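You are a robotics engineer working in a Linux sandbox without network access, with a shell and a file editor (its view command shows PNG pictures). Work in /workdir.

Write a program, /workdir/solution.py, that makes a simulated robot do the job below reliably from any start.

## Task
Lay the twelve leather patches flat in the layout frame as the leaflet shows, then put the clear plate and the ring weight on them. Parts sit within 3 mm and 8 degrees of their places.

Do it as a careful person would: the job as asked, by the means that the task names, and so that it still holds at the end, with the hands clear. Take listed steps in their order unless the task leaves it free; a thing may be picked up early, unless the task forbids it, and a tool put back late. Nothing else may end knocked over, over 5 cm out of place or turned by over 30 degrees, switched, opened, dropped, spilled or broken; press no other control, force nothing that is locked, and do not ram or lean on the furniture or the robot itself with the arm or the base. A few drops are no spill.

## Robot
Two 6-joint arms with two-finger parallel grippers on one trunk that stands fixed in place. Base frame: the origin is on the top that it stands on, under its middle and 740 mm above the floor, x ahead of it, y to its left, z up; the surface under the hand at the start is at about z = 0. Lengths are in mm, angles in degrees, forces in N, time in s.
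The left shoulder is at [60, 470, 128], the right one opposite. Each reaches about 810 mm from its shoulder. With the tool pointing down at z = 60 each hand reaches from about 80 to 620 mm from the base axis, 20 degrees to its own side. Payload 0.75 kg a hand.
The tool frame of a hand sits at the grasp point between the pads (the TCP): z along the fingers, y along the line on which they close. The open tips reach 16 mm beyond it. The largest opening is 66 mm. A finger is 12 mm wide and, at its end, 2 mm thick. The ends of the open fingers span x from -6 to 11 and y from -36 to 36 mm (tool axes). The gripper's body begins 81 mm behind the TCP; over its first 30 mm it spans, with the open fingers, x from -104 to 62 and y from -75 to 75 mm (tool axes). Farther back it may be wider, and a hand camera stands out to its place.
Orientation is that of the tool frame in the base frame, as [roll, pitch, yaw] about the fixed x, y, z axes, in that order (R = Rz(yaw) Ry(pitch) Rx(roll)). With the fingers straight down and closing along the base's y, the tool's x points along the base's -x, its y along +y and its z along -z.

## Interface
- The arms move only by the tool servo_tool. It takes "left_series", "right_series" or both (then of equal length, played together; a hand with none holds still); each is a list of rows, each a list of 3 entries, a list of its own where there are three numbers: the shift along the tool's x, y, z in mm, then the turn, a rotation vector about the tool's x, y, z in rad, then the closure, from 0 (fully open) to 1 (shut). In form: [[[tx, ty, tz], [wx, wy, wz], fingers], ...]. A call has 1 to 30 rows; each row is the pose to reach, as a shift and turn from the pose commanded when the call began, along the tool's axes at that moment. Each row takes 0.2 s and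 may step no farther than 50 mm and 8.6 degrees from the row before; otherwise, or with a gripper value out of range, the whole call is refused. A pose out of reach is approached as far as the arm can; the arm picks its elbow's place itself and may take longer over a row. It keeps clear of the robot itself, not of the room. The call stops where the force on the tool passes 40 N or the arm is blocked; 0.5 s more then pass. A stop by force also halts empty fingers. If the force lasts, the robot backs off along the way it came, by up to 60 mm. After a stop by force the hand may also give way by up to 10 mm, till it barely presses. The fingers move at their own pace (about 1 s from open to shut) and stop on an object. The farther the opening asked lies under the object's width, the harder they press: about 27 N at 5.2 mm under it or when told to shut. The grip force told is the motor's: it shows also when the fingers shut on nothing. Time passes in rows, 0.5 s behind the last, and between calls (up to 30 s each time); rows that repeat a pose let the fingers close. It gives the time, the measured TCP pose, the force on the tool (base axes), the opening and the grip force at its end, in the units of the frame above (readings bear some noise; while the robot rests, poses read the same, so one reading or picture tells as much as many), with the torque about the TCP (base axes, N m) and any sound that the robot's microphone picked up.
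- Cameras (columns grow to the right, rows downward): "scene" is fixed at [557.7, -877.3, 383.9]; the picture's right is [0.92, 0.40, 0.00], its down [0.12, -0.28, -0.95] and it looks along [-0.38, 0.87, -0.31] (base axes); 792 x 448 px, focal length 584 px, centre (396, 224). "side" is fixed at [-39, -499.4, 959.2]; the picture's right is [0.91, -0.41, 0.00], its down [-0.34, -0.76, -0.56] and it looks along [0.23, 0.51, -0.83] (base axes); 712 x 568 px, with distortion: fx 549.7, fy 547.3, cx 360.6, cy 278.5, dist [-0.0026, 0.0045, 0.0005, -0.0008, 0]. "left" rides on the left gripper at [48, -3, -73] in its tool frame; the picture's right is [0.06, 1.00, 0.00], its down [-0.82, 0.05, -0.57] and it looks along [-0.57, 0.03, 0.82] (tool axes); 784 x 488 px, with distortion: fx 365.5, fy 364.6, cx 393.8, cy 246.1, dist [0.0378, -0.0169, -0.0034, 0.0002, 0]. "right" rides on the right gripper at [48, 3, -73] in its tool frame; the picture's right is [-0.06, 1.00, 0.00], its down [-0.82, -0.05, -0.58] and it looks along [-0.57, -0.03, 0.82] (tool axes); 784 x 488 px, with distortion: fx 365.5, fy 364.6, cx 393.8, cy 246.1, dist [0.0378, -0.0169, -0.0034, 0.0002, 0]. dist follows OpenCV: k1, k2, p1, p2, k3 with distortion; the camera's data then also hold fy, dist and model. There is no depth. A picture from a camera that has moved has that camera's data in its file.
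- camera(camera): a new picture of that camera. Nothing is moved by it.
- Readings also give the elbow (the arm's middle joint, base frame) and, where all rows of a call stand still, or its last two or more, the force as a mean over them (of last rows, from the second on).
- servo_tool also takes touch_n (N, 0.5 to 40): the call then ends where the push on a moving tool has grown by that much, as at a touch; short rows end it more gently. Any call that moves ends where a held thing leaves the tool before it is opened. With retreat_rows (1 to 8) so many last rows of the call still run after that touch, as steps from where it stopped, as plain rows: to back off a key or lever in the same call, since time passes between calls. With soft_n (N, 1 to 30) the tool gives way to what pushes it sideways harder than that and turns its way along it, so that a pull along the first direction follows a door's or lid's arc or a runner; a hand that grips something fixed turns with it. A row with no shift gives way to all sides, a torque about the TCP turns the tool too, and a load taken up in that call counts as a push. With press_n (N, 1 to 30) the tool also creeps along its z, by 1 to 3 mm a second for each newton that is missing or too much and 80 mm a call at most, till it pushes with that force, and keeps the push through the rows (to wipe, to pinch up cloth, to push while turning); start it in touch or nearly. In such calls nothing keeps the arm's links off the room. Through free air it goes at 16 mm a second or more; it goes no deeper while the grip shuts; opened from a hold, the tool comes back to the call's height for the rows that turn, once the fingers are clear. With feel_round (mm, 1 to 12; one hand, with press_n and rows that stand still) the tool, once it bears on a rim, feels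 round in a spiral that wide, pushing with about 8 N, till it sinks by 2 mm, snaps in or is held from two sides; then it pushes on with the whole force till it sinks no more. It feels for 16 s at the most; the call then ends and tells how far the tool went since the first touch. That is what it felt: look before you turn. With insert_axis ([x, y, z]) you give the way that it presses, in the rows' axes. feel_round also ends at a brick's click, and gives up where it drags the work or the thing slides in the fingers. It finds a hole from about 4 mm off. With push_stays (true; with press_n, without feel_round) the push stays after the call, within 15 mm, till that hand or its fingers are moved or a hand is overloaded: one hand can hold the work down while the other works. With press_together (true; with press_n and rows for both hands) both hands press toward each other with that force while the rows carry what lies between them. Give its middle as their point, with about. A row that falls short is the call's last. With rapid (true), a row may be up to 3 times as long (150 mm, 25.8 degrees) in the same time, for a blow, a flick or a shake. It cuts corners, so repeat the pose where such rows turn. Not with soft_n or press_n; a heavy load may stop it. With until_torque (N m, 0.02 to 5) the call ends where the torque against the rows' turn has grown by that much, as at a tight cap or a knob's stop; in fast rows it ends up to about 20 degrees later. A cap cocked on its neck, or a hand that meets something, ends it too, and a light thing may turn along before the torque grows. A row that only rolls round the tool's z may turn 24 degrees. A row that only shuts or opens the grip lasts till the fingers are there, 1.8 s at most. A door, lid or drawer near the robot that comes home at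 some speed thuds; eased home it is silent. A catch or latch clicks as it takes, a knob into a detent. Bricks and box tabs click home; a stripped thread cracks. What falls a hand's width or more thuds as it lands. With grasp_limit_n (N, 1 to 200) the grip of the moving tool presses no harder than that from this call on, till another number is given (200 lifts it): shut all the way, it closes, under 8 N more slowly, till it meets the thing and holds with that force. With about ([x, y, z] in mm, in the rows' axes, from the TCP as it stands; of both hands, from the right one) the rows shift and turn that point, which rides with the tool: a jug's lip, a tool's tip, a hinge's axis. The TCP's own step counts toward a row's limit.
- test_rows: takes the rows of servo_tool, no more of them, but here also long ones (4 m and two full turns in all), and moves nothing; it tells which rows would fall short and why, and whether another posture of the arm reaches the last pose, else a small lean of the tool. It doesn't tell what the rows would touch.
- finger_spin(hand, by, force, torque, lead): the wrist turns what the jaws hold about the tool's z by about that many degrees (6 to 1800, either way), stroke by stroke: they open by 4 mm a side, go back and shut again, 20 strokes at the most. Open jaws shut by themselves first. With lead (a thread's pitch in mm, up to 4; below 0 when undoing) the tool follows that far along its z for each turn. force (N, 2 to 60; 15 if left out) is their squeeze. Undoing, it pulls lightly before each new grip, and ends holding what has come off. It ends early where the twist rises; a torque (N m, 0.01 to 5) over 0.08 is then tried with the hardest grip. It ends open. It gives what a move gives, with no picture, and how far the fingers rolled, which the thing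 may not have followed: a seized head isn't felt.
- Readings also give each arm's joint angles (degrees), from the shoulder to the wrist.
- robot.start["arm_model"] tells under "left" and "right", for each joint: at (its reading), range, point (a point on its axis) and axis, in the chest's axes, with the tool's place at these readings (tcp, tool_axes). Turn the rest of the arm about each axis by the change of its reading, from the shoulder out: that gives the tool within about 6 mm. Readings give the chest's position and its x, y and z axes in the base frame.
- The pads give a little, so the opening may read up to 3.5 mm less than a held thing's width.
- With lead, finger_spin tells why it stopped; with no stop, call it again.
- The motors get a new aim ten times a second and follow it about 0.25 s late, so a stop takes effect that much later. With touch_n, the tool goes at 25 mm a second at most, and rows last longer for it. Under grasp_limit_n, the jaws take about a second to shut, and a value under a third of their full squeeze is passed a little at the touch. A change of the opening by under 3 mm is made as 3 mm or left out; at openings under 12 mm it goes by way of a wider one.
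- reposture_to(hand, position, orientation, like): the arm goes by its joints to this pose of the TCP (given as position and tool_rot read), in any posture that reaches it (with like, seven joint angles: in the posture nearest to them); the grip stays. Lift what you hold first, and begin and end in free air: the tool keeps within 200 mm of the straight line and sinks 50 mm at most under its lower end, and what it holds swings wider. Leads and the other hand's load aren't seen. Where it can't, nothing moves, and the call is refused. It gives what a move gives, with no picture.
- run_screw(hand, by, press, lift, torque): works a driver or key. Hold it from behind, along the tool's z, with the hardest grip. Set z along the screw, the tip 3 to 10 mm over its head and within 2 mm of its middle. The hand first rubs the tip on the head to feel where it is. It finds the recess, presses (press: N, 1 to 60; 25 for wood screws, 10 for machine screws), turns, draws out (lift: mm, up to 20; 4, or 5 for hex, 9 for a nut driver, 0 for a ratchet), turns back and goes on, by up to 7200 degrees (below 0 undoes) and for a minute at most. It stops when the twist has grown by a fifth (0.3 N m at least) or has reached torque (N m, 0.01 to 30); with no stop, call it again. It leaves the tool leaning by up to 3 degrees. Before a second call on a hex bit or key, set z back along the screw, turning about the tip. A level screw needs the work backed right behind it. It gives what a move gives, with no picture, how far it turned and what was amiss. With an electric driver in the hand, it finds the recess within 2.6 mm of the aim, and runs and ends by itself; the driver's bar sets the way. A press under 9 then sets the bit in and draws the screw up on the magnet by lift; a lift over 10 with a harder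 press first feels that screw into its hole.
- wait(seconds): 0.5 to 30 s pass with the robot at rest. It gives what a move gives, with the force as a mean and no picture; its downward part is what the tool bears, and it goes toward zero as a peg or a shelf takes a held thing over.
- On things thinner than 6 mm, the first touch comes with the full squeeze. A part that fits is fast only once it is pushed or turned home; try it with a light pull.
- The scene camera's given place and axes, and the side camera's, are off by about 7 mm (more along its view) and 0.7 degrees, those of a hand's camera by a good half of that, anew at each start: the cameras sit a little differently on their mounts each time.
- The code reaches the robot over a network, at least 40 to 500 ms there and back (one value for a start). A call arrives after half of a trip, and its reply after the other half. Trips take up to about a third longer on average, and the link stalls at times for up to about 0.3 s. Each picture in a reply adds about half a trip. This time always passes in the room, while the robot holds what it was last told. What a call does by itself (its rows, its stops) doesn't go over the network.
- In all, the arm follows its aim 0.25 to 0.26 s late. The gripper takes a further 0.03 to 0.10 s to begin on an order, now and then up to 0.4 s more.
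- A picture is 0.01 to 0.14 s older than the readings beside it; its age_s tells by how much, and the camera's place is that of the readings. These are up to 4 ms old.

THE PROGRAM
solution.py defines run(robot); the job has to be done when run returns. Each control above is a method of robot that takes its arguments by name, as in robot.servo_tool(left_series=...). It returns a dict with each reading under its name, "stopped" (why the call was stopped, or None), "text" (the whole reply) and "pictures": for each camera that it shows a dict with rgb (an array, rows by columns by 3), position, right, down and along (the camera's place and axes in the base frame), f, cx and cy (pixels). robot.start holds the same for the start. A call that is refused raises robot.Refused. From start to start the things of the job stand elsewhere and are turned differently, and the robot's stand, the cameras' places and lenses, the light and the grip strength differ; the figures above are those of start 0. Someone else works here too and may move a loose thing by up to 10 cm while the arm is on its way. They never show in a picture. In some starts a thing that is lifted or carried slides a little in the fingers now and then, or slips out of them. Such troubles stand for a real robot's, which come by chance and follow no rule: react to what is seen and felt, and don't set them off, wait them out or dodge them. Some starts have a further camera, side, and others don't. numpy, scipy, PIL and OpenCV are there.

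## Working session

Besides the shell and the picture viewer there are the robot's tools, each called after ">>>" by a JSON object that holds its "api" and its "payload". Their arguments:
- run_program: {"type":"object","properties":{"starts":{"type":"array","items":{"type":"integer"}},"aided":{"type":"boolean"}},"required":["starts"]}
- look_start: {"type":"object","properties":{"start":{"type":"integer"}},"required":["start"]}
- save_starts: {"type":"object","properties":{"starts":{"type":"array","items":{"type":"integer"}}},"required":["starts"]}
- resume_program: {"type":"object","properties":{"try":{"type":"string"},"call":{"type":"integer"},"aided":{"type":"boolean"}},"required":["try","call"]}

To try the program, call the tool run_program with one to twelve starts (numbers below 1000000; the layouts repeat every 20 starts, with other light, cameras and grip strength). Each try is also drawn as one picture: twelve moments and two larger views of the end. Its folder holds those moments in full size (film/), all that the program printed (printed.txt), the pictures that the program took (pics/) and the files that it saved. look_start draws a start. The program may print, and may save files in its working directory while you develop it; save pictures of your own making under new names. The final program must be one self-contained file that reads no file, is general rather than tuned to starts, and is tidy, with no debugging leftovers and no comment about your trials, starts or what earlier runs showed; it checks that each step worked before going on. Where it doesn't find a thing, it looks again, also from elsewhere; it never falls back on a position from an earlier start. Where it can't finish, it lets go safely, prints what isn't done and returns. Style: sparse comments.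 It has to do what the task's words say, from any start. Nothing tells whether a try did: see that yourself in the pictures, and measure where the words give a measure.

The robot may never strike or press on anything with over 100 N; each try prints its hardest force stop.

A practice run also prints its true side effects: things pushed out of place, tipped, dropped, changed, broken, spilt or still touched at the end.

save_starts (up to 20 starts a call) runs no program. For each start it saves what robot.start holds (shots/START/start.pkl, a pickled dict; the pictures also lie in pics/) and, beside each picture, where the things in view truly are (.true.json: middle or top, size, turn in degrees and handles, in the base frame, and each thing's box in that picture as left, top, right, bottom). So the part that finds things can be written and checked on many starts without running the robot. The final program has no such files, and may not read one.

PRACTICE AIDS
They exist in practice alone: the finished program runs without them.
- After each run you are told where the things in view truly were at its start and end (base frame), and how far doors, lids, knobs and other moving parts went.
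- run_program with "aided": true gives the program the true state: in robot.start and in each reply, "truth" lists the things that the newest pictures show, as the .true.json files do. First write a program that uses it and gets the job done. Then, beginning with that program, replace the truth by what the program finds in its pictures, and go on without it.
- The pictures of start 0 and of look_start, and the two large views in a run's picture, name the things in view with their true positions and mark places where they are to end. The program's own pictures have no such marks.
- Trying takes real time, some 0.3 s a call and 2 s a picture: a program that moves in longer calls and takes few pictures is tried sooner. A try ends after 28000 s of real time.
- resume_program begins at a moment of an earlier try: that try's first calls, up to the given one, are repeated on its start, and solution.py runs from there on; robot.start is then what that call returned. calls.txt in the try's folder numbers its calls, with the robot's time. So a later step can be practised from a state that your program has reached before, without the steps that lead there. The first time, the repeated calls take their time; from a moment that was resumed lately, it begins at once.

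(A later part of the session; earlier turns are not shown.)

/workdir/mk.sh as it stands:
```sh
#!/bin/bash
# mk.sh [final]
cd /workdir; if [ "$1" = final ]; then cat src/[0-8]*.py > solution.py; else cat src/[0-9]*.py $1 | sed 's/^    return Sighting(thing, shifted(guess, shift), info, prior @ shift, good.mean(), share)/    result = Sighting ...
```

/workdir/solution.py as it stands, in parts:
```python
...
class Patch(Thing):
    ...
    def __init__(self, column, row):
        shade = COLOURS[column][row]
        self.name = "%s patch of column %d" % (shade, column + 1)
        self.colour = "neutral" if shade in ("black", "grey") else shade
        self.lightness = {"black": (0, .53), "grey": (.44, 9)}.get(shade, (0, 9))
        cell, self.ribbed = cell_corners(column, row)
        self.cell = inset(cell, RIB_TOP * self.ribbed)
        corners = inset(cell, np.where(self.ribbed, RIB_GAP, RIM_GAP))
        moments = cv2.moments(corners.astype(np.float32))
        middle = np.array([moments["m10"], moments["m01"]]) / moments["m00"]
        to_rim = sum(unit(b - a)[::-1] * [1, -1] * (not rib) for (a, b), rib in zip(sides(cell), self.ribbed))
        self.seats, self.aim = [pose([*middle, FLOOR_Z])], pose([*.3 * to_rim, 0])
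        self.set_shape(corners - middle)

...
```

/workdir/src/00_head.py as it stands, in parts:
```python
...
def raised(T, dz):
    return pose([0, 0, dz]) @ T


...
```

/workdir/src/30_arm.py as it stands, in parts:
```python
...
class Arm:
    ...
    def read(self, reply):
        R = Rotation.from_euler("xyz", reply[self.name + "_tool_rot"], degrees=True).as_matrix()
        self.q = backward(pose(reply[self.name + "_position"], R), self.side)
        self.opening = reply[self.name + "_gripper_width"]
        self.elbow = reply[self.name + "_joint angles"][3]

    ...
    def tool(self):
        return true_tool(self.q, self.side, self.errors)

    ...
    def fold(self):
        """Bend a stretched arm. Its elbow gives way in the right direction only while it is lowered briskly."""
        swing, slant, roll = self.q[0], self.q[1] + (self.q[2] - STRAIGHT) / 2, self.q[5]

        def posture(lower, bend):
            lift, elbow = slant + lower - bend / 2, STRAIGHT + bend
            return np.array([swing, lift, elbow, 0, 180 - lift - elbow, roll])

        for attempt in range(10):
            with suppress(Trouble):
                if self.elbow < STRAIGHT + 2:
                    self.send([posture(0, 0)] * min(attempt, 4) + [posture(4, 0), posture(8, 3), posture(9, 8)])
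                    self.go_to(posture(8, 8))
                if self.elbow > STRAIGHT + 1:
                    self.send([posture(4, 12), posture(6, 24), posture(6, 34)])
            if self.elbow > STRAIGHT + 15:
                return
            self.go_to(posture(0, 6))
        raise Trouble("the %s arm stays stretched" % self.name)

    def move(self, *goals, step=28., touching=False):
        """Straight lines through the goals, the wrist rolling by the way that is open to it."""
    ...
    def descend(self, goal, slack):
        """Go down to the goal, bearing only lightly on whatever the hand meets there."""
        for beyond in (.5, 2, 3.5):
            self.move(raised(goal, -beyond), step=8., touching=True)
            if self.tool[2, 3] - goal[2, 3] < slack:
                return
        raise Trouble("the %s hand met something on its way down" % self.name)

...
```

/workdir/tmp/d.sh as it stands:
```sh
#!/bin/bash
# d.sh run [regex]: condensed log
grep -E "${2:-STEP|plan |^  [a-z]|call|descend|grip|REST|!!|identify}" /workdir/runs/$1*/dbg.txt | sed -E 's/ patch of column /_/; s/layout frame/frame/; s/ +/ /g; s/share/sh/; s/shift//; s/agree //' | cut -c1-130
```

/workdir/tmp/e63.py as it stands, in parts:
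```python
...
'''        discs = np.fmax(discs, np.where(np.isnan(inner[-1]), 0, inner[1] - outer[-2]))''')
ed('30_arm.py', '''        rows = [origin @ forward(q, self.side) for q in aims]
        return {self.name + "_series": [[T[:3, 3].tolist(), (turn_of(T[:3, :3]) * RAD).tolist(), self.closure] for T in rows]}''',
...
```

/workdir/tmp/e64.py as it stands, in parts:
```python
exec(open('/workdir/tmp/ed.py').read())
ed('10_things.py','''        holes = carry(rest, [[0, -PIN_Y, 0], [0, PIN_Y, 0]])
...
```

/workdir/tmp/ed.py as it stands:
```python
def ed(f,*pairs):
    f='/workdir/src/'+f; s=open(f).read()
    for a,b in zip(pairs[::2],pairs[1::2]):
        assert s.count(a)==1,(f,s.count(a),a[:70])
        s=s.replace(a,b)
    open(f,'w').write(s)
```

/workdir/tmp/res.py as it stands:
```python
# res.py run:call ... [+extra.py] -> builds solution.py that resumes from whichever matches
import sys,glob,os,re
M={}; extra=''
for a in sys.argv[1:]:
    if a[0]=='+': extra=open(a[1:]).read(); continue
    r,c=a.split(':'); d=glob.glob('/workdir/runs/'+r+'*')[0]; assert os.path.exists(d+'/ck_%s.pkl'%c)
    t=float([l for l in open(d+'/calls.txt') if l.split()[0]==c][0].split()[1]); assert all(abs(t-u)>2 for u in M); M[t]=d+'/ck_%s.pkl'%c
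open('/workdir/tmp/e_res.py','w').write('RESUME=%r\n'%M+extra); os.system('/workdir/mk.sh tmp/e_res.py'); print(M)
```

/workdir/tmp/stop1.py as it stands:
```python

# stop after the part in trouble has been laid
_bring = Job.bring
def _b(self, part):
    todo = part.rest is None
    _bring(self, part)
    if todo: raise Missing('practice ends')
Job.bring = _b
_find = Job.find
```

```bash
cd /workdir && grep -B7 -m1 -E "\[call [0-9]+\] .*(force|N\b)" runs/067_start146/dbg.txt | sed -E 's/ patch of column /_/; s/ +/ /g; s/seen-est.*//' | grep -v '\[pic' | cut -c1-170; ./mk.sh final && cp solution.py tmp/bak/solution_068.py && grep -nE "debug|pickle|open\(|truth|print\(" solution.py
```

```text
 sight grey_2: agree 1.00 share 1.00 shift [ 0.31 0.02 -0.09 0.08 0.17 0.11]
 -> grey_2 [227.26 293.88 9.15 1.94 -0.84 1.13] 
 descend 1 [-0.5 0.25 -0.15 -0.05 0.06 -0.07]
 settle True 0 [-0.06 0.55 0.84 0.06 -0.09 0.52]
 descend 1 [ 0.07 -0.38 -0.17 0.15 -0.07 0.3 ]
 descend 2 [ 0.2 0.47 -1.39 0.21 0.18 -0.5 ]
 [call 306] stopped in row 1 (left hand): the force on the tool passed its limit at 42 N (the readings are from after the stop); the commanded pose is now the measured on
86:def footprint(T, corners):
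310:        return room_inside(self.cell, footprint(rest, self.corners))
1155:                blocks += [(footprint(T, corners), T[2, 3] + top) for corners, top in thing.blocks()]
1730:        print("stopped:", trouble)
1738:    print("not done: " + ", ".join(undone) if undone else "done")
```

```bash
cd /workdir && cat > tmp/e65.py <<'EOF'
exec(open('/workdir/tmp/ed.py').read())
ed('30_arm.py','''        with suppress(Trouble):
            for beyond in (1.5, 3, 4.5):
                self.descend(raised(goal, -beyond), 1.5)
''','''        for beyond in np.arange(2, 7.):
            self.move(raised(goal, -beyond), step=8., touching=True)
            if self.tool[2, 3] - goal[2, 3] + beyond > 3:
                break
''')
EOF
python tmp/e65.py; grep -h "touched" runs/067_*/dbg.txt | sed -E 's/ +/ /g' | cut -c1-110 | head -8; for s in 146 149; do awk -v s=$s '/^STEP/{c=$(NF-2)} /touched|passed its limit/{printf "%s:%s ", s, c}' runs/067_start$s/dbg.txt; done
```

```text
 touched 7 [-0.09 -0.94 0.17 0.16 0.06 -0.52] [[-0.2, 1.4, 24.3], [-0.6, -3.0, 0.5]]
 touched 7 [-1.26 -0.23 -0.13 0.39 0.39 -1. ] [[-0.7, -1.4, 5.2], [0.1, -0.6, -1.6]]
 touched 7 [-0.61 -0.45 2.08 -0.07 0.09 -0.08] [[-1.5, 5.3, 21.2], [0.0, -0.8, 0.1]]
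 touched 6 [ 0.37 -0.89 1.03 -0.17 -0.01 -0.27] [[0.8, -5.2, 22.0], [-0.3, -0.6, -1.9]]
 touched 6 [-0.01 -0.86 0.57 -0.31 -0.09 0.25] [[-1.0, -1.0, 16.2], [-0.7, -0.3, 0.2]]
 touched 7 [-0.85 -0.23 2.28 0. 0.28 -0.03] [[-5.6, 2.8, 24.7], [-3.4, 1.6, 2.4]]
 touched 6 [ 0.16 -0.81 0.72 -0.19 -0.08 0.27] [[0.2, 5.8, 20.9], [1.2, 1.1, -0.4]]
 touched 7 [-1.22 -0.48 2.47 -0.18 0.47 -0.34] [[-1.6, -2.3, 25.3], [-0.9, -1.8, 6.8]]
146:88 146:289 146:289 146:454 146:512 146:551 149:124 149:235 149:322 149:462 149:506 
```

```bash
cd /workdir && python tmp/res.py 067_start146:289 067_start149:235 +tmp/stop1.py
```

```text
{433.0: '/workdir/runs/067_start146/ck_289.pkl', 304.6: '/workdir/runs/067_start149/ck_235.pkl'}
```

>>> {"api": "resume_program", "payload": {"try": "runs/067_start146", "call": 289, "aided": true}}

```text
start 146: the program ran to its end; ended at 471 s after 29 calls; force stops 0; side effects: none; picture: runs/068_start146/film.png
truly, at the start (base frame, mm): layout frame middle [240.0, 54.0, 19.0], turned -95.0 degrees; leather patch middle [188.0, -255.0, 19.0], turned -77.0 degrees; leather patch middle [201.0, 261.0, 19.0], turned -103.0 degrees; leather patch middle [259.0, -251.0, 19.0], turned -80.0 degrees; leather patch middle [281.0, 348.0, 19.0], turned -97.0 degrees; leather patch middle [252.0, -163.0, 19.0], turned -71.0 degrees; leather patch middle [203.0, 436.0, 19.0], turned -100.0 degrees; leather patch middle [270.0, -334.0, 19.0], turned -81.0 degrees; leather patch middle [278.0, 264.0, 19.0], turned -80.0 degrees; leather patch middle [278.0, 435.0, 19.0], turned -105.0 degrees; leather patch middle [181.0, -170.0, 19.0], turned -78.0 degrees; leather patch middle [192.0, -341.0, 19.0], turned -89.0 degrees; leather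 patch middle [200.0, 352.0, 19.0], turned -81.0 degrees; pressing plate middle [403.0, 346.0, 51.0], turned -91.0 degrees; ring weight middle [342.0, -158.0, 25.0], turned -21.0 degrees; patch board middle [321.0, 348.0, 11.0], turned -91.0 degrees
truly, at the end (base frame, mm): layout frame middle [240.0, 54.0, 19.0], turned -95.0 degrees; leather patch middle [203.0, 133.0, 18.0], turned -95.0 degrees; leather patch middle [246.0, 132.0, 18.0], turned -96.0 degrees; leather patch middle [289.0, 130.0, 18.0], turned -95.0 degrees; leather patch middle [203.0, 83.0, 18.0], turned -95.0 degrees; leather patch middle [247.0, 79.0, 18.0], turned -95.0 degrees; leather patch middle [288.0, 76.0, 18.0], turned -95.0 degrees; leather patch middle [270.0, -334.0, 19.0], turned -81.0 degrees; leather patch middle [278.0, 263.0, 19.0], turned -80.0 degrees; leather patch middle [278.0, 435.0, 19.0], turned -105.0 degrees; leather patch middle [181.0, -170.0, 19.0], turned -78.0 degrees; leather patch middle [192.0, -341.0, 19.0], turned -89.0 degrees; leather patch middle [201.0, 351.0, 19.0], turned -83.0 degrees; pressing plate middle [403.0, 346.0, 51.0], turned -91.0 degrees; ring weight middle [342.0, -158.0, 25.0], turned -21.0 degrees; patch board middle [321.0, 348.0, 11.0], turned -91.0 degrees
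stopped: practice ends
not done: brown patch of column 3, red patch of column 3, black patch of column 3, black patch of column 4, grey patch of column 4, red patch of column 4, clear plate, ring weight
cpu 2 s {'STAGED': 0, 'again': 0, ' nudge': 0, ' flip': 0}
```

>>> {"api": "resume_program", "payload": {"try": "runs/067_start149", "call": 235, "aided": true}}

```text
start 149: the program ran to its end; ended at 344 s after 35 calls; force stops 0; side effects: none; picture: runs/069_start149/film.png
truly, at the start (base frame, mm): layout frame middle [336.0, 72.0, 19.0], turned -90.0 degrees; leather patch middle [234.0, -233.0, 19.0], turned -83.0 degrees; leather patch middle [247.0, 263.0, 19.0], turned -102.0 degrees; leather patch middle [304.0, -236.0, 19.0], turned -86.0 degrees; leather patch middle [325.0, 351.0, 19.0], turned -96.0 degrees; leather patch middle [307.0, -148.0, 19.0], turned -77.0 degrees; leather patch middle [245.0, 438.0, 19.0], turned -99.0 degrees; leather patch middle [307.0, -320.0, 19.0], turned -87.0 degrees; leather patch middle [324.0, 267.0, 19.0], turned -79.0 degrees; leather patch middle [320.0, 438.0, 19.0], turned -104.0 degrees; leather patch middle [235.0, -148.0, 19.0], turned -84.0 degrees; leather patch middle [228.0, -319.0, 19.0], turned -95.0 degrees; leather patch middle [244.0, 353.0, 19.0], turned -80.0 degrees; pressing plate middle [447.0, 352.0, 51.0], turned -90.0 degrees; ring weight middle [446.0, -184.0, 25.0], turned 6.0 degrees; patch board middle [365.0, 352.0, 11.0], turned -90.0 degrees
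truly, at the end (base frame, mm): layout frame middle [336.0, 72.0, 19.0], turned -90.0 degrees; leather patch middle [292.0, 148.0, 18.0], turned -91.0 degrees; leather patch middle [335.0, 151.0, 18.0], turned -89.0 degrees; leather patch middle [379.0, 152.0, 18.0], turned -91.0 degrees; leather patch middle [296.0, 98.0, 18.0], turned -90.0 degrees; leather patch middle [341.0, 97.0, 18.0], turned -91.0 degrees; leather patch middle [245.0, 437.0, 19.0], turned -99.0 degrees; leather patch middle [307.0, -320.0, 19.0], turned -87.0 degrees; leather patch middle [324.0, 267.0, 19.0], turned -79.0 degrees; leather patch middle [320.0, 438.0, 19.0], turned -104.0 degrees; leather patch middle [235.0, -148.0, 19.0], turned -84.0 degrees; leather patch middle [228.0, -319.0, 19.0], turned -95.0 degrees; leather patch middle [244.0, 353.0, 19.0], turned -80.0 degrees; pressing plate middle [447.0, 352.0, 51.0], turned -90.0 degrees; ring weight middle [446.0, -184.0, 25.0], turned 6.0 degrees; patch board middle [365.0, 352.0, 11.0], turned -90.0 degrees
stopped: practice ends
not done: grey patch of column 2, brown patch of column 3, red patch of column 3, black patch of column 3, black patch of column 4, grey patch of column 4, red patch of column 4, clear plate, ring weight
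cpu 2 s {'STAGED': 0, 'again': 0, ' nudge': 0, ' flip': 0}
```

```bash
cd /workdir && for r in 068 069; do tmp/d.sh $r "touched|again|REST|grip 0|plan "; done
```

```text
 plan left cost 18 width 34.5 play 14 tilt 0 yaw -82 at [225.22 292.31 7.07 0.04 -0.29 0.94]
 touched 5 [ 0.14 0.15 0.01 0.13 0.17 -0.4 ] [[-5.8, 3.7, 29.6], [-1.6, -0.3, 1.3]]
 grip 0 -> 34.0
 REST grey_2 True [-0.3 -1.23 0.07 -0.04 0. 0.42] -0.15 TRUTH tilt 0 z [16.0, 21.0]
 plan left cost 32 width 48.2 play 14 tilt 0 yaw 75 at [314.69 -90.43 8.09 -12.29 -0.2 12.87]
 touched 7 [ 0.19 1.3 4.43 0.51 0.01 -0.04] [[-2.6, 3.6, 0.3], [0.0, -1.0, -0.5]]
 grip 0 -> 47.5
 REST black_2 True [ 0.36 -0.63 0.09 0.04 -0.01 -0.15] 0.5 TRUTH tilt 0 z [16.0, 21.0]
```

```bash
cd /workdir && cp -r src tmp/bak/src_070 && ./mk.sh final && cp solution.py tmp/bak/solution_070.py && rm tmp/bak/solution_068.py; md5sum solution.py; awk 'length>120' solution.py | wc -l; grep -cE "debug|pickle|open\(|truth" solution.py
```

```text
80dca121e18bd7c438c8fd6a73c99b5e  solution.py
0
0
```

>>> {"api": "run_program", "payload": {"starts": [171,172,173,174,175,176,177,178,179,180,181,182]}}

```text
start 171: the program ran to its end; ended at 623 s after 443 calls; force stops 0; side effects: none; picture: runs/070_start171/film.png
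truly, at the start (base frame, mm): layout frame middle [318.0, 66.0, 19.0], turned -94.0 degrees; leather patch middle [233.0, -244.0, 19.0], turned -83.0 degrees; leather patch middle [247.0, 263.0, 19.0], turned -102.0 degrees; leather patch middle [304.0, -246.0, 19.0], turned -86.0 degrees; leather patch middle [325.0, 351.0, 19.0], turned -96.0 degrees; leather patch middle [304.0, -158.0, 19.0], turned -77.0 degrees; leather patch middle [245.0, 437.0, 19.0], turned -99.0 degrees; leather patch middle [307.0, -330.0, 19.0], turned -87.0 degrees; leather patch middle [324.0, 267.0, 19.0], turned -79.0 degrees; leather patch middle [321.0, 438.0, 19.0], turned -104.0 degrees; leather patch middle [233.0, -159.0, 19.0], turned -84.0 degrees; leather patch middle [229.0, -330.0, 19.0], turned -95.0 degrees; leather patch middle [244.0, 353.0, 19.0], turned -80.0 degrees; pressing plate middle [447.0, 352.0, 51.0], turned -90.0 degrees; ring weight middle [438.0, -321.0, 25.0], turned -98.0 degrees; patch board middle [348.0, -246.0, 9.0], turned -91.0 degrees
truly, at the end (base frame, mm): layout frame middle [318.0, 66.0, 19.0], turned -94.0 degrees; leather patch middle [280.0, 146.0, 18.0], turned -95.0 degrees; leather patch middle [323.0, 145.0, 18.0], turned -94.0 degrees; leather patch middle [367.0, 143.0, 18.0], turned -95.0 degrees; leather patch middle [280.0, 95.0, 18.0], turned -94.0 degrees; leather patch middle [324.0, 91.0, 18.0], turned -94.0 degrees; leather patch middle [367.0, 90.0, 18.0], turned -94.0 degrees; leather patch middle [270.0, 42.0, 18.0], turned -95.0 degrees; leather patch middle [310.0, 40.0, 18.0], turned -95.0 degrees; leather patch middle [355.0, 37.0, 18.0], turned -95.0 degrees; leather patch middle [271.0, -11.0, 18.0],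 turned -93.0 degrees; leather patch middle [315.0, -13.0, 18.0], turned -94.0 degrees; leather patch middle [357.0, -14.0, 18.0], turned -95.0 degrees; pressing plate middle [318.0, 65.0, 51.0], turned -95.0 degrees; ring weight middle [317.0, 64.0, 42.0], turned -58.0 degrees; patch board middle [365.0, 352.0, 11.0], turned -90.0 degrees
done

start 172: the program ran to its end; ended at 670 s after 486 calls; force stops 0; side effects: none; picture: runs/070_start172/film.png
truly, at the start (base frame, mm): layout frame middle [297.0, 17.0, 19.0], turned -95.0 degrees; leather patch middle [243.0, -293.0, 19.0], turned -90.0 degrees; leather patch middle [247.0, 213.0, 19.0], turned -102.0 degrees; leather patch middle [313.0, -304.0, 19.0], turned -93.0 degrees; leather patch middle [325.0, 301.0, 19.0], turned -96.0 degrees; leather patch middle [325.0, -217.0, 19.0], turned -84.0 degrees; leather patch middle [245.0, 388.0, 19.0], turned -99.0 degrees; leather patch middle [306.0, -388.0, 19.0], turned -94.0 degrees; leather patch middle [324.0, 217.0, 19.0], turned -79.0 degrees; leather patch middle [320.0, 388.0, 19.0], turned -104.0 degrees; leather patch middle [254.0, -209.0, 19.0], turned -91.0 degrees; leather patch middle [228.0, -378.0, 19.0], turned -102.0 degrees; leather patch middle [244.0, 303.0, 19.0], turned -80.0 degrees; pressing plate middle [447.0, 302.0, 51.0], turned -90.0 degrees; ring weight middle [485.0, -193.0, 25.0], turned 142.0 degrees; patch board middle [357.0, -309.0, 9.0], turned -98.0 degrees
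truly, at the end (base frame, mm): layout frame middle [297.0, 17.0, 19.0], turned -95.0 degrees; leather patch middle [259.0, 97.0, 18.0], turned -95.0 degrees; leather patch middle [302.0, 95.0, 18.0], turned -96.0 degrees; leather patch middle [347.0, 93.0, 18.0], turned -96.0 degrees; leather patch middle [259.0, 47.0, 18.0], turned -94.0 degrees; leather patch middle [303.0, 42.0, 18.0], turned -94.0 degrees; leather patch middle [345.0, 40.0, 18.0], turned -95.0 degrees; leather patch middle [247.0, -5.0, 18.0], turned -95.0 degrees; leather patch middle [289.0, -9.0, 18.0], turned -96.0 degrees; leather patch middle [332.0, -13.0, 18.0], turned -96.0 degrees; leather patch middle [248.0, -59.0, 18.0], turned -95.0 degrees; leather patch middle [292.0, -61.0, 18.0], turned -94.0 degrees; leather patch middle [335.0, -64.0, 18.0], turned -95.0 degrees; pressing plate middle [296.0, 18.0, 51.0], turned -95.0 degrees; ring weight middle [297.0, 18.0, 42.0], turned 163.0 degrees; patch board middle [357.0, -309.0, 9.0], turned -98.0 degrees
done

start 173: the program ran to its end; ended at 601 s after 509 calls; force stops 0; side effects: none; picture: runs/070_start173/film.png
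truly, at the start (base frame, mm): layout frame middle [336.0, 59.0, 19.0], turned -98.0 degrees; leather patch middle [235.0, -243.0, 19.0], turned -82.0 degrees; leather patch middle [256.0, 274.0, 19.0], turned -101.0 degrees; leather patch middle [306.0, -244.0, 19.0], turned -85.0 degrees; leather patch middle [333.0, 364.0, 19.0], turned -95.0 degrees; leather patch middle [307.0, -156.0, 19.0], turned -76.0 degrees; leather patch middle [251.0, 449.0, 19.0], turned -98.0 degrees; leather patch middle [311.0, -328.0, 19.0], turned -86.0 degrees; leather patch middle [334.0, 280.0, 19.0], turned -78.0 degrees; leather patch middle [326.0, 451.0, 19.0], turned -103.0 degrees; leather patch middle [235.0, -157.0, 19.0], turned -83.0 degrees; leather patch middle [232.0, -328.0, 19.0], turned -94.0 degrees; leather patch middle [252.0, 364.0, 19.0], turned -79.0 degrees; pressing plate middle [455.0, 367.0, 51.0], turned -89.0 degrees; ring weight middle [398.0, -273.0, 25.0], turned 84.0 degrees; patch board middle [373.0, 366.0, 11.0], turned -89.0 degrees
truly, at the end (base frame, mm): layout frame middle [336.0, 59.0, 19.0], turned -98.0 degrees; leather patch middle [303.0, 140.0, 18.0], turned -99.0 degrees; leather patch middle [346.0, 136.0, 18.0], turned -100.0 degrees; leather patch middle [389.0, 132.0, 18.0], turned -99.0 degrees; leather patch middle [299.0, 90.0, 18.0], turned -97.0 degrees; leather patch middle [343.0, 84.0, 18.0], turned -98.0 degrees; leather patch middle [386.0, 78.0, 18.0], turned -97.0 degrees; leather patch middle [285.0, 38.0, 18.0], turned -99.0 degrees; leather patch middle [327.0, 32.0, 18.0], turned -98.0 degrees; leather patch middle [369.0, 26.0, 18.0], turned -99.0 degrees; leather patch middle [282.0, -15.0, 18.0],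 turned -97.0 degrees; leather patch middle [326.0, -20.0, 18.0], turned -97.0 degrees; leather patch middle [369.0, -25.0, 18.0], turned -99.0 degrees; pressing plate middle [336.0, 59.0, 51.0], turned -98.0 degrees; ring weight middle [336.0, 60.0, 42.0], turned 116.0 degrees; patch board middle [373.0, 366.0, 11.0], turned -89.0 degrees
done

start 174: the program ran to its end; ended at 594 s after 472 calls; force stops 0; side effects: none; picture: runs/070_start174/film.png
truly, at the start (base frame, mm): layout frame middle [330.0, 64.0, 19.0], turned -91.0 degrees; leather patch middle [246.0, -234.0, 19.0], turned -88.0 degrees; leather patch middle [247.0, 263.0, 19.0], turned -102.0 degrees; leather patch middle [316.0, -243.0, 19.0], turned -91.0 degrees; leather patch middle [325.0, 351.0, 19.0], turned -96.0 degrees; leather patch middle [326.0, -156.0, 19.0], turned -82.0 degrees; leather patch middle [245.0, 438.0, 19.0], turned -99.0 degrees; leather patch middle [311.0, -327.0, 19.0], turned -92.0 degrees; leather patch middle [324.0, 267.0, 19.0], turned -79.0 degrees; leather patch middle [320.0, 438.0, 19.0], turned -104.0 degrees; leather patch middle [255.0, -149.0, 19.0], turned -89.0 degrees; leather patch middle [233.0, -319.0, 19.0], turned -100.0 degrees; leather patch middle [244.0, 353.0, 19.0], turned -80.0 degrees; pressing plate middle [447.0, 352.0, 51.0], turned -90.0 degrees; ring weight middle [431.0, -148.0, 25.0], turned 60.0 degrees; patch board middle [360.0, -248.0, 9.0], turned -96.0 degrees
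truly, at the end (base frame, mm): layout frame middle [330.0, 64.0, 19.0], turned -91.0 degrees; leather patch middle [287.0, 140.0, 18.0], turned -91.0 degrees; leather patch middle [330.0, 142.0, 18.0], turned -91.0 degrees; leather patch middle [373.0, 143.0, 18.0], turned -91.0 degrees; leather patch middle [290.0, 90.0, 18.0], turned -90.0 degrees; leather patch middle [334.0, 89.0, 18.0], turned -90.0 degrees; leather patch middle [377.0, 89.0, 18.0], turned -89.0 degrees; leather patch middle [282.0, 37.0, 18.0], turned -92.0 degrees; leather patch middle [323.0, 36.0, 18.0], turned -91.0 degrees; leather patch middle [367.0, 36.0, 18.0], turned -90.0 degrees; leather patch middle [286.0, -16.0, 18.0], turned -90.0 degrees; leather patch middle [331.0, -15.0, 18.0], turned -90.0 degrees; leather patch middle [373.0, -15.0, 18.0], turned -91.0 degrees; pressing plate middle [329.0, 64.0, 51.0], turned -91.0 degrees; ring weight middle [329.0, 66.0, 42.0], turned 74.0 degrees; patch board middle [365.0, 352.0, 11.0], turned -90.0 degrees
done

start 175: the program ran to its end; ended at 711 s after 496 calls; force stops 0; side effects: none; picture: runs/070_start175/film.png
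truly, at the start (base frame, mm): layout frame middle [298.0, 52.0, 19.0], turned -89.0 degrees; leather patch middle [229.0, -265.0, 19.0], turned -81.0 degrees; leather patch middle [247.0, 263.0, 19.0], turned -102.0 degrees; leather patch middle [300.0, -265.0, 19.0], turned -84.0 degrees; leather patch middle [325.0, 351.0, 19.0], turned -96.0 degrees; leather patch middle [299.0, -177.0, 19.0], turned -75.0 degrees; leather patch middle [245.0, 438.0, 19.0], turned -99.0 degrees; leather patch middle [306.0, -349.0, 19.0], turned -85.0 degrees; leather patch middle [324.0, 267.0, 19.0], turned -79.0 degrees; leather patch middle [320.0, 438.0, 19.0], turned -104.0 degrees; leather patch middle [228.0, -179.0, 19.0], turned -82.0 degrees; leather patch middle [227.0, -351.0, 19.0], turned -93.0 degrees; leather patch middle [244.0, 353.0, 19.0], turned -80.0 degrees; pressing plate middle [447.0, 352.0, 51.0], turned -90.0 degrees; ring weight middle [397.0, -350.0, 25.0], turned 165.0 degrees; patch board middle [344.0, -264.0, 9.0], turned -89.0 degrees
truly, at the end (base frame, mm): layout frame middle [298.0, 52.0, 19.0], turned -89.0 degrees; leather patch middle [253.0, 128.0, 18.0], turned -89.0 degrees; leather patch middle [296.0, 130.0, 18.0], turned -89.0 degrees; leather patch middle [341.0, 132.0, 18.0], turned -90.0 degrees; leather patch middle [258.0, 78.0, 18.0], turned -89.0 degrees; leather patch middle [302.0, 78.0, 18.0], turned -89.0 degrees; leather patch middle [345.0, 79.0, 18.0], turned -88.0 degrees; leather patch middle [253.0, 24.0, 18.0], turned -90.0 degrees; leather patch middle [293.0, 25.0, 18.0], turned -90.0 degrees; leather patch middle [336.0, 26.0, 18.0], turned -89.0 degrees; leather patch middle [257.0, -29.0, 18.0],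 turned -90.0 degrees; leather patch middle [302.0, -26.0, 18.0], turned -89.0 degrees; leather patch middle [344.0, -24.0, 18.0], turned -90.0 degrees; pressing plate middle [298.0, 51.0, 51.0], turned -89.0 degrees; ring weight middle [298.0, 52.0, 42.0], turned -154.0 degrees; patch board middle [365.0, 352.0, 11.0], turned -90.0 degrees
done

start 176: the program ran to its end; ended at 662 s after 552 calls; force stops 0; side effects: none; picture: runs/070_start176/film.png
truly, at the start (base frame, mm): layout frame middle [285.0, 42.0, 19.0], turned -93.0 degrees; leather patch middle [200.0, -237.0, 19.0], turned -82.0 degrees; leather patch middle [193.0, 282.0, 19.0], turned -106.0 degrees; leather patch middle [271.0, -238.0, 19.0], turned -85.0 degrees; leather patch middle [276.0, 365.0, 19.0], turned -100.0 degrees; leather patch middle [271.0, -151.0, 19.0], turned -76.0 degrees; leather patch middle [202.0, 456.0, 19.0], turned -103.0 degrees; leather patch middle [275.0, -323.0, 19.0], turned -86.0 degrees; leather patch middle [270.0, 281.0, 19.0], turned -83.0 degrees; leather patch middle [277.0, 452.0, 19.0], turned -108.0 degrees; leather patch middle [199.0, -152.0, 19.0], turned -83.0 degrees; leather patch middle [197.0, -323.0, 19.0], turned -94.0 degrees; leather patch middle [196.0, 372.0, 19.0], turned -84.0 degrees; pressing plate middle [398.0, 358.0, 51.0], turned -94.0 degrees; ring weight middle [441.0, -260.0, 25.0], turned -41.0 degrees; patch board middle [316.0, 363.0, 11.0], turned -94.0 degrees
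truly, at the end (base frame, mm): layout frame middle [285.0, 42.0, 19.0], turned -93.0 degrees; leather patch middle [245.0, 121.0, 18.0], turned -94.0 degrees; leather patch middle [288.0, 120.0, 18.0], turned -93.0 degrees; leather patch middle [333.0, 120.0, 18.0], turned -94.0 degrees; leather patch middle [245.0, 70.0, 18.0], turned -93.0 degrees; leather patch middle [291.0, 68.0, 18.0], turned -93.0 degrees; leather patch middle [334.0, 66.0, 18.0], turned -93.0 degrees; leather patch middle [237.0, 18.0, 18.0], turned -94.0 degrees; leather patch middle [278.0, 16.0, 18.0], turned -93.0 degrees; leather patch middle [322.0, 13.0, 18.0], turned -93.0 degrees; leather patch middle [237.0, -35.0, 18.0], turned -94.0 degrees; leather patch middle [283.0, -37.0, 18.0], turned -93.0 degrees; leather patch middle [325.0, -37.0, 18.0], turned -93.0 degrees; pressing plate middle [285.0, 41.0, 51.0], turned -93.0 degrees; ring weight middle [284.0, 40.0, 42.0], turned -2.0 degrees; patch board middle [316.0, 363.0, 11.0], turned -94.0 degrees
done

start 177: the program ran to its end; ended at 610 s after 474 calls; force stops 0; side effects: none; picture: runs/070_start177/film.png
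truly, at the start (base frame, mm): layout frame middle [287.0, 57.0, 19.0], turned -91.0 degrees; leather patch middle [236.0, -258.0, 19.0], turned -84.0 degrees; leather patch middle [244.0, 272.0, 19.0], turned -104.0 degrees; leather patch middle [307.0, -261.0, 19.0], turned -87.0 degrees; leather patch middle [326.0, 358.0, 19.0], turned -98.0 degrees; leather patch middle [309.0, -174.0, 19.0], turned -78.0 degrees; leather patch middle [248.0, 447.0, 19.0], turned -101.0 degrees; leather patch middle [309.0, -346.0, 19.0], turned -88.0 degrees; leather patch middle [322.0, 274.0, 19.0], turned -81.0 degrees; leather patch middle [324.0, 445.0, 19.0], turned -106.0 degrees; leather patch middle [238.0, -173.0, 19.0], turned -85.0 degrees; leather patch middle [230.0, -344.0, 19.0], turned -96.0 degrees; leather patch middle [245.0, 362.0, 19.0], turned -82.0 degrees; pressing plate middle [447.0, 355.0, 51.0], turned -92.0 degrees; ring weight middle [454.0, 26.0, 16.0], turned 41.0 degrees; patch board middle [351.0, -262.0, 9.0], turned -92.0 degrees
truly, at the end (base frame, mm): layout frame middle [287.0, 57.0, 19.0], turned -91.0 degrees; leather patch middle [245.0, 134.0, 18.0], turned -91.0 degrees; leather patch middle [287.0, 136.0, 18.0], turned -92.0 degrees; leather patch middle [333.0, 137.0, 18.0], turned -90.0 degrees; leather patch middle [248.0, 84.0, 18.0], turned -90.0 degrees; leather patch middle [292.0, 83.0, 18.0], turned -90.0 degrees; leather patch middle [335.0, 83.0, 18.0], turned -90.0 degrees; leather patch middle [241.0, 31.0, 18.0], turned -93.0 degrees; leather patch middle [281.0, 31.0, 18.0], turned -91.0 degrees; leather patch middle [324.0, 29.0, 18.0], turned -91.0 degrees; leather patch middle [244.0, -23.0, 18.0], turned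 -90.0 degrees; leather patch middle [288.0, -22.0, 18.0], turned -91.0 degrees; leather patch middle [330.0, -20.0, 18.0], turned -91.0 degrees; pressing plate middle [287.0, 57.0, 51.0], turned -91.0 degrees; ring weight middle [288.0, 56.0, 42.0], turned 25.0 degrees; patch board middle [365.0, 357.0, 11.0], turned -92.0 degrees
done

start 178: the program ran to its end; ended at 730 s after 531 calls; force stops 0; side effects: none; picture: runs/070_start178/film.png
truly, at the start (base frame, mm): layout frame middle [316.0, 6.0, 19.0], turned -89.0 degrees; leather patch middle [229.0, -303.0, 19.0], turned -82.0 degrees; leather patch middle [242.0, 232.0, 19.0], turned -106.0 degrees; leather patch middle [300.0, -304.0, 19.0], turned -85.0 degrees; leather patch middle [326.0, 315.0, 19.0], turned -100.0 degrees; leather patch middle [300.0, -217.0, 19.0], turned -76.0 degrees; leather patch middle [252.0, 406.0, 19.0], turned -103.0 degrees; leather patch middle [304.0, -389.0, 19.0], turned -86.0 degrees; leather patch middle [320.0, 230.0, 19.0], turned -83.0 degrees; leather patch middle [327.0, 401.0, 19.0], turned -108.0 degrees; leather patch middle [229.0, -218.0, 19.0], turned -83.0 degrees; leather patch middle [226.0, -389.0, 19.0], turned -94.0 degrees; leather patch middle [245.0, 322.0, 19.0], turned -84.0 degrees; pressing plate middle [448.0, 307.0, 51.0], turned -94.0 degrees; ring weight middle [475.0, -106.0, 16.0], turned -145.0 degrees; patch board middle [344.0, -304.0, 9.0], turned -90.0 degrees
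truly, at the end (base frame, mm): layout frame middle [316.0, 6.0, 19.0], turned -89.0 degrees; leather patch middle [269.0, 83.0, 18.0], turned -90.0 degrees; leather patch middle [312.0, 84.0, 18.0], turned -89.0 degrees; leather patch middle [357.0, 88.0, 18.0], turned -90.0 degrees; leather patch middle [274.0, 31.0, 18.0], turned -88.0 degrees; leather patch middle [320.0, 32.0, 18.0], turned -89.0 degrees; leather patch middle [362.0, 34.0, 18.0], turned -89.0 degrees; leather patch middle [270.0, -21.0, 18.0], turned -91.0 degrees; leather patch middle [310.0, -21.0, 18.0], turned -88.0 degrees; leather patch middle [354.0, -20.0, 18.0], turned -90.0 degrees; leather patch middle [275.0, -74.0, 18.0], turned -88.0 degrees; leather patch middle [319.0, -72.0, 18.0], turned -89.0 degrees; leather patch middle [362.0, -71.0, 18.0], turned -88.0 degrees; pressing plate middle [316.0, 7.0, 51.0], turned -89.0 degrees; ring weight middle [315.0, 7.0, 42.0], turned -133.0 degrees; patch board middle [344.0, -304.0, 9.0], turned -90.0 degrees
done

start 179: the program ran to its end; ended at 581 s after 543 calls; force stops 0; side effects: none; picture: runs/070_start179/film.png
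truly, at the start (base frame, mm): layout frame middle [298.0, 41.0, 19.0], turned -90.0 degrees; leather patch middle [227.0, -234.0, 19.0], turned -82.0 degrees; leather patch middle [247.0, 263.0, 19.0], turned -102.0 degrees; leather patch middle [298.0, -235.0, 19.0], turned -85.0 degrees; leather patch middle [325.0, 351.0, 19.0], turned -96.0 degrees; leather patch middle [299.0, -148.0, 19.0], turned -76.0 degrees; leather patch middle [245.0, 438.0, 19.0], turned -99.0 degrees; leather patch middle [302.0, -320.0, 19.0], turned -86.0 degrees; leather patch middle [324.0, 267.0, 19.0], turned -79.0 degrees; leather patch middle [320.0, 438.0, 19.0], turned -104.0 degrees; leather patch middle [228.0, -149.0, 19.0], turned -83.0 degrees; leather patch middle [223.0, -320.0, 19.0], turned -94.0 degrees; leather patch middle [244.0, 353.0, 19.0], turned -80.0 degrees; pressing plate middle [447.0, 352.0, 51.0], turned -90.0 degrees; ring weight middle [427.0, -301.0, 25.0], turned 61.0 degrees; patch board middle [365.0, 352.0, 11.0], turned -90.0 degrees
truly, at the end (base frame, mm): layout frame middle [298.0, 41.0, 19.0], turned -90.0 degrees; leather patch middle [253.0, 117.0, 18.0], turned -91.0 degrees; leather patch middle [296.0, 121.0, 18.0], turned -89.0 degrees; leather patch middle [341.0, 122.0, 18.0], turned -91.0 degrees; leather patch middle [258.0, 67.0, 18.0], turned -90.0 degrees; leather patch middle [303.0, 66.0, 18.0], turned -89.0 degrees; leather patch middle [345.0, 67.0, 18.0], turned -88.0 degrees; leather patch middle [252.0, 14.0, 18.0], turned -91.0 degrees; leather patch middle [292.0, 14.0, 18.0], turned -91.0 degrees; leather patch middle [336.0, 14.0, 18.0], turned -90.0 degrees; leather patch middle [256.0, -40.0, 18.0],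 turned -89.0 degrees; leather patch middle [300.0, -37.0, 18.0], turned -90.0 degrees; leather patch middle [342.0, -36.0, 18.0], turned -90.0 degrees; pressing plate middle [297.0, 42.0, 51.0], turned -90.0 degrees; ring weight middle [297.0, 43.0, 42.0], turned 93.0 degrees; patch board middle [365.0, 352.0, 11.0], turned -90.0 degrees
done

start 180: the program ran to its end; ended at 682 s after 500 calls; force stops 0; side effects: none; picture: runs/070_start180/film.png
truly, at the start (base frame, mm): layout frame middle [256.0, -7.0, 19.0], turned -89.0 degrees; leather patch middle [201.0, -316.0, 19.0], turned -79.0 degrees; leather patch middle [195.0, 213.0, 19.0], turned -104.0 degrees; leather patch middle [272.0, -314.0, 19.0], turned -82.0 degrees; leather patch middle [276.0, 299.0, 19.0], turned -98.0 degrees; leather patch middle [268.0, -226.0, 19.0], turned -73.0 degrees; leather patch middle [198.0, 387.0, 19.0], turned -101.0 degrees; leather patch middle [281.0, -398.0, 19.0], turned -83.0 degrees; leather patch middle [273.0, 215.0, 19.0], turned -81.0 degrees; leather patch middle [273.0, 386.0, 19.0], turned -106.0 degrees; leather patch middle [196.0, -231.0, 19.0], turned -80.0 degrees; leather patch middle [202.0, -402.0, 19.0], turned -91.0 degrees; leather patch middle [195.0, 303.0, 19.0], turned -82.0 degrees; pressing plate middle [397.0, 296.0, 51.0], turned -92.0 degrees; ring weight middle [424.0, 11.0, 16.0], turned 12.0 degrees; patch board middle [316.0, -312.0, 9.0], turned -87.0 degrees
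truly, at the end (base frame, mm): layout frame middle [256.0, -7.0, 19.0], turned -89.0 degrees; leather patch middle [210.0, 67.0, 18.0], turned -90.0 degrees; leather patch middle [252.0, 71.0, 18.0], turned -89.0 degrees; leather patch middle [298.0, 73.0, 18.0], turned -88.0 degrees; leather patch middle [216.0, 18.0, 18.0], turned -88.0 degrees; leather patch middle [259.0, 18.0, 18.0], turned -89.0 degrees; leather patch middle [302.0, 20.0, 18.0], turned -87.0 degrees; leather patch middle [211.0, -35.0, 18.0], turned -89.0 degrees; leather patch middle [252.0, -34.0, 18.0], turned -89.0 degrees; leather patch middle [295.0, -34.0, 18.0], turned -90.0 degrees; leather patch middle [215.0, -89.0, 18.0], turned -87.0 degrees; leather patch middle [259.0, -86.0, 18.0], turned -89.0 degrees; leather patch middle [302.0, -85.0, 18.0], turned -88.0 degrees; pressing plate middle [256.0, -7.0, 51.0], turned -89.0 degrees; ring weight middle [256.0, -8.0, 42.0], turned -17.0 degrees; patch board middle [316.0, -312.0, 9.0], turned -87.0 degrees
done

start 181: the program ran to its end; ended at 644 s after 489 calls; force stops 0; side effects: none; picture: runs/070_start181/film.png
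truly, at the start (base frame, mm): layout frame middle [336.0, 46.0, 19.0], turned -88.0 degrees; leather patch middle [257.0, -241.0, 19.0], turned -81.0 degrees; leather patch middle [255.0, 263.0, 19.0], turned -101.0 degrees; leather patch middle [328.0, -240.0, 19.0], turned -84.0 degrees; leather patch middle [332.0, 353.0, 19.0], turned -95.0 degrees; leather patch middle [326.0, -153.0, 19.0], turned -75.0 degrees; leather patch middle [251.0, 438.0, 19.0], turned -98.0 degrees; leather patch middle [334.0, -324.0, 19.0], turned -85.0 degrees; leather patch middle [333.0, 268.0, 19.0], turned -78.0 degrees; leather patch middle [326.0, 439.0, 19.0], turned -103.0 degrees; leather patch middle [255.0, -155.0, 19.0], turned -82.0 degrees; leather patch middle [255.0, -326.0, 19.0], turned -93.0 degrees; leather patch middle [251.0, 353.0, 19.0], turned -79.0 degrees; pressing plate middle [454.0, 355.0, 51.0], turned -89.0 degrees; ring weight middle [122.0, -6.0, 16.0], turned 85.0 degrees; patch board middle [372.0, 354.0, 11.0], turned -89.0 degrees
truly, at the end (base frame, mm): layout frame middle [336.0, 46.0, 19.0], turned -88.0 degrees; leather patch middle [290.0, 120.0, 18.0], turned -90.0 degrees; leather patch middle [332.0, 125.0, 18.0], turned -90.0 degrees; leather patch middle [377.0, 127.0, 18.0], turned -90.0 degrees; leather patch middle [296.0, 71.0, 18.0], turned -87.0 degrees; leather patch middle [339.0, 71.0, 18.0], turned -88.0 degrees; leather patch middle [382.0, 74.0, 18.0], turned -87.0 degrees; leather patch middle [291.0, 17.0, 18.0], turned -89.0 degrees; leather patch middle [331.0, 19.0, 18.0], turned -88.0 degrees; leather patch middle [374.0, 19.0, 18.0], turned -89.0 degrees; leather patch middle [296.0, -35.0, 18.0], turned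 -87.0 degrees; leather patch middle [340.0, -32.0, 18.0], turned -89.0 degrees; leather patch middle [383.0, -30.0, 18.0], turned -88.0 degrees; pressing plate middle [336.0, 46.0, 51.0], turned -88.0 degrees; ring weight middle [336.0, 46.0, 42.0], turned 121.0 degrees; patch board middle [372.0, 354.0, 11.0], turned -89.0 degrees
done

start 182: the program ran to its end; ended at 563 s after 487 calls; force stops 0; side effects: none; picture: runs/070_start182/film.png
truly, at the start (base frame, mm): layout frame middle [287.0, 13.0, 19.0], turned -99.0 degrees; leather patch middle [249.0, -285.0, 19.0], turned -85.0 degrees; leather patch middle [240.0, 233.0, 19.0], turned -106.0 degrees; leather patch middle [320.0, -290.0, 19.0], turned -88.0 degrees; leather patch middle [324.0, 315.0, 19.0], turned -100.0 degrees; leather patch middle [324.0, -202.0, 19.0], turned -79.0 degrees; leather patch middle [250.0, 407.0, 19.0], turned -103.0 degrees; leather patch middle [320.0, -374.0, 19.0], turned -89.0 degrees; leather patch middle [318.0, 231.0, 19.0], turned -83.0 degrees; leather patch middle [325.0, 402.0, 19.0], turned -108.0 degrees; leather patch middle [252.0, -200.0, 19.0], turned -86.0 degrees; leather patch middle [241.0, -371.0, 19.0], turned -97.0 degrees; leather patch middle [244.0, 323.0, 19.0], turned -84.0 degrees; pressing plate middle [446.0, 308.0, 51.0], turned -94.0 degrees; ring weight middle [451.0, -86.0, 16.0], turned -177.0 degrees; patch board middle [364.0, -291.0, 9.0], turned -93.0 degrees
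truly, at the end (base frame, mm): layout frame middle [287.0, 13.0, 19.0], turned -99.0 degrees; leather patch middle [255.0, 95.0, 18.0], turned -100.0 degrees; leather patch middle [299.0, 92.0, 18.0], turned -99.0 degrees; leather patch middle [342.0, 86.0, 18.0], turned -98.0 degrees; leather patch middle [251.0, 45.0, 18.0], turned -97.0 degrees; leather patch middle [295.0, 38.0, 18.0], turned -98.0 degrees; leather patch middle [337.0, 32.0, 18.0], turned -98.0 degrees; leather patch middle [237.0, -6.0, 18.0], turned -100.0 degrees; leather patch middle [277.0, -12.0, 18.0], turned -99.0 degrees; leather patch middle [321.0, -19.0, 18.0], turned -99.0 degrees; leather patch middle [234.0, -60.0, 18.0], turned -98.0 degrees; leather patch middle [277.0, -65.0, 18.0], turned -98.0 degrees; leather patch middle [319.0, -70.0, 18.0], turned -99.0 degrees; pressing plate middle [287.0, 14.0, 51.0], turned -99.0 degrees; ring weight middle [286.0, 16.0, 42.0], turned -157.0 degrees; patch board middle [364.0, 313.0, 11.0], turned -94.0 degrees
done
```

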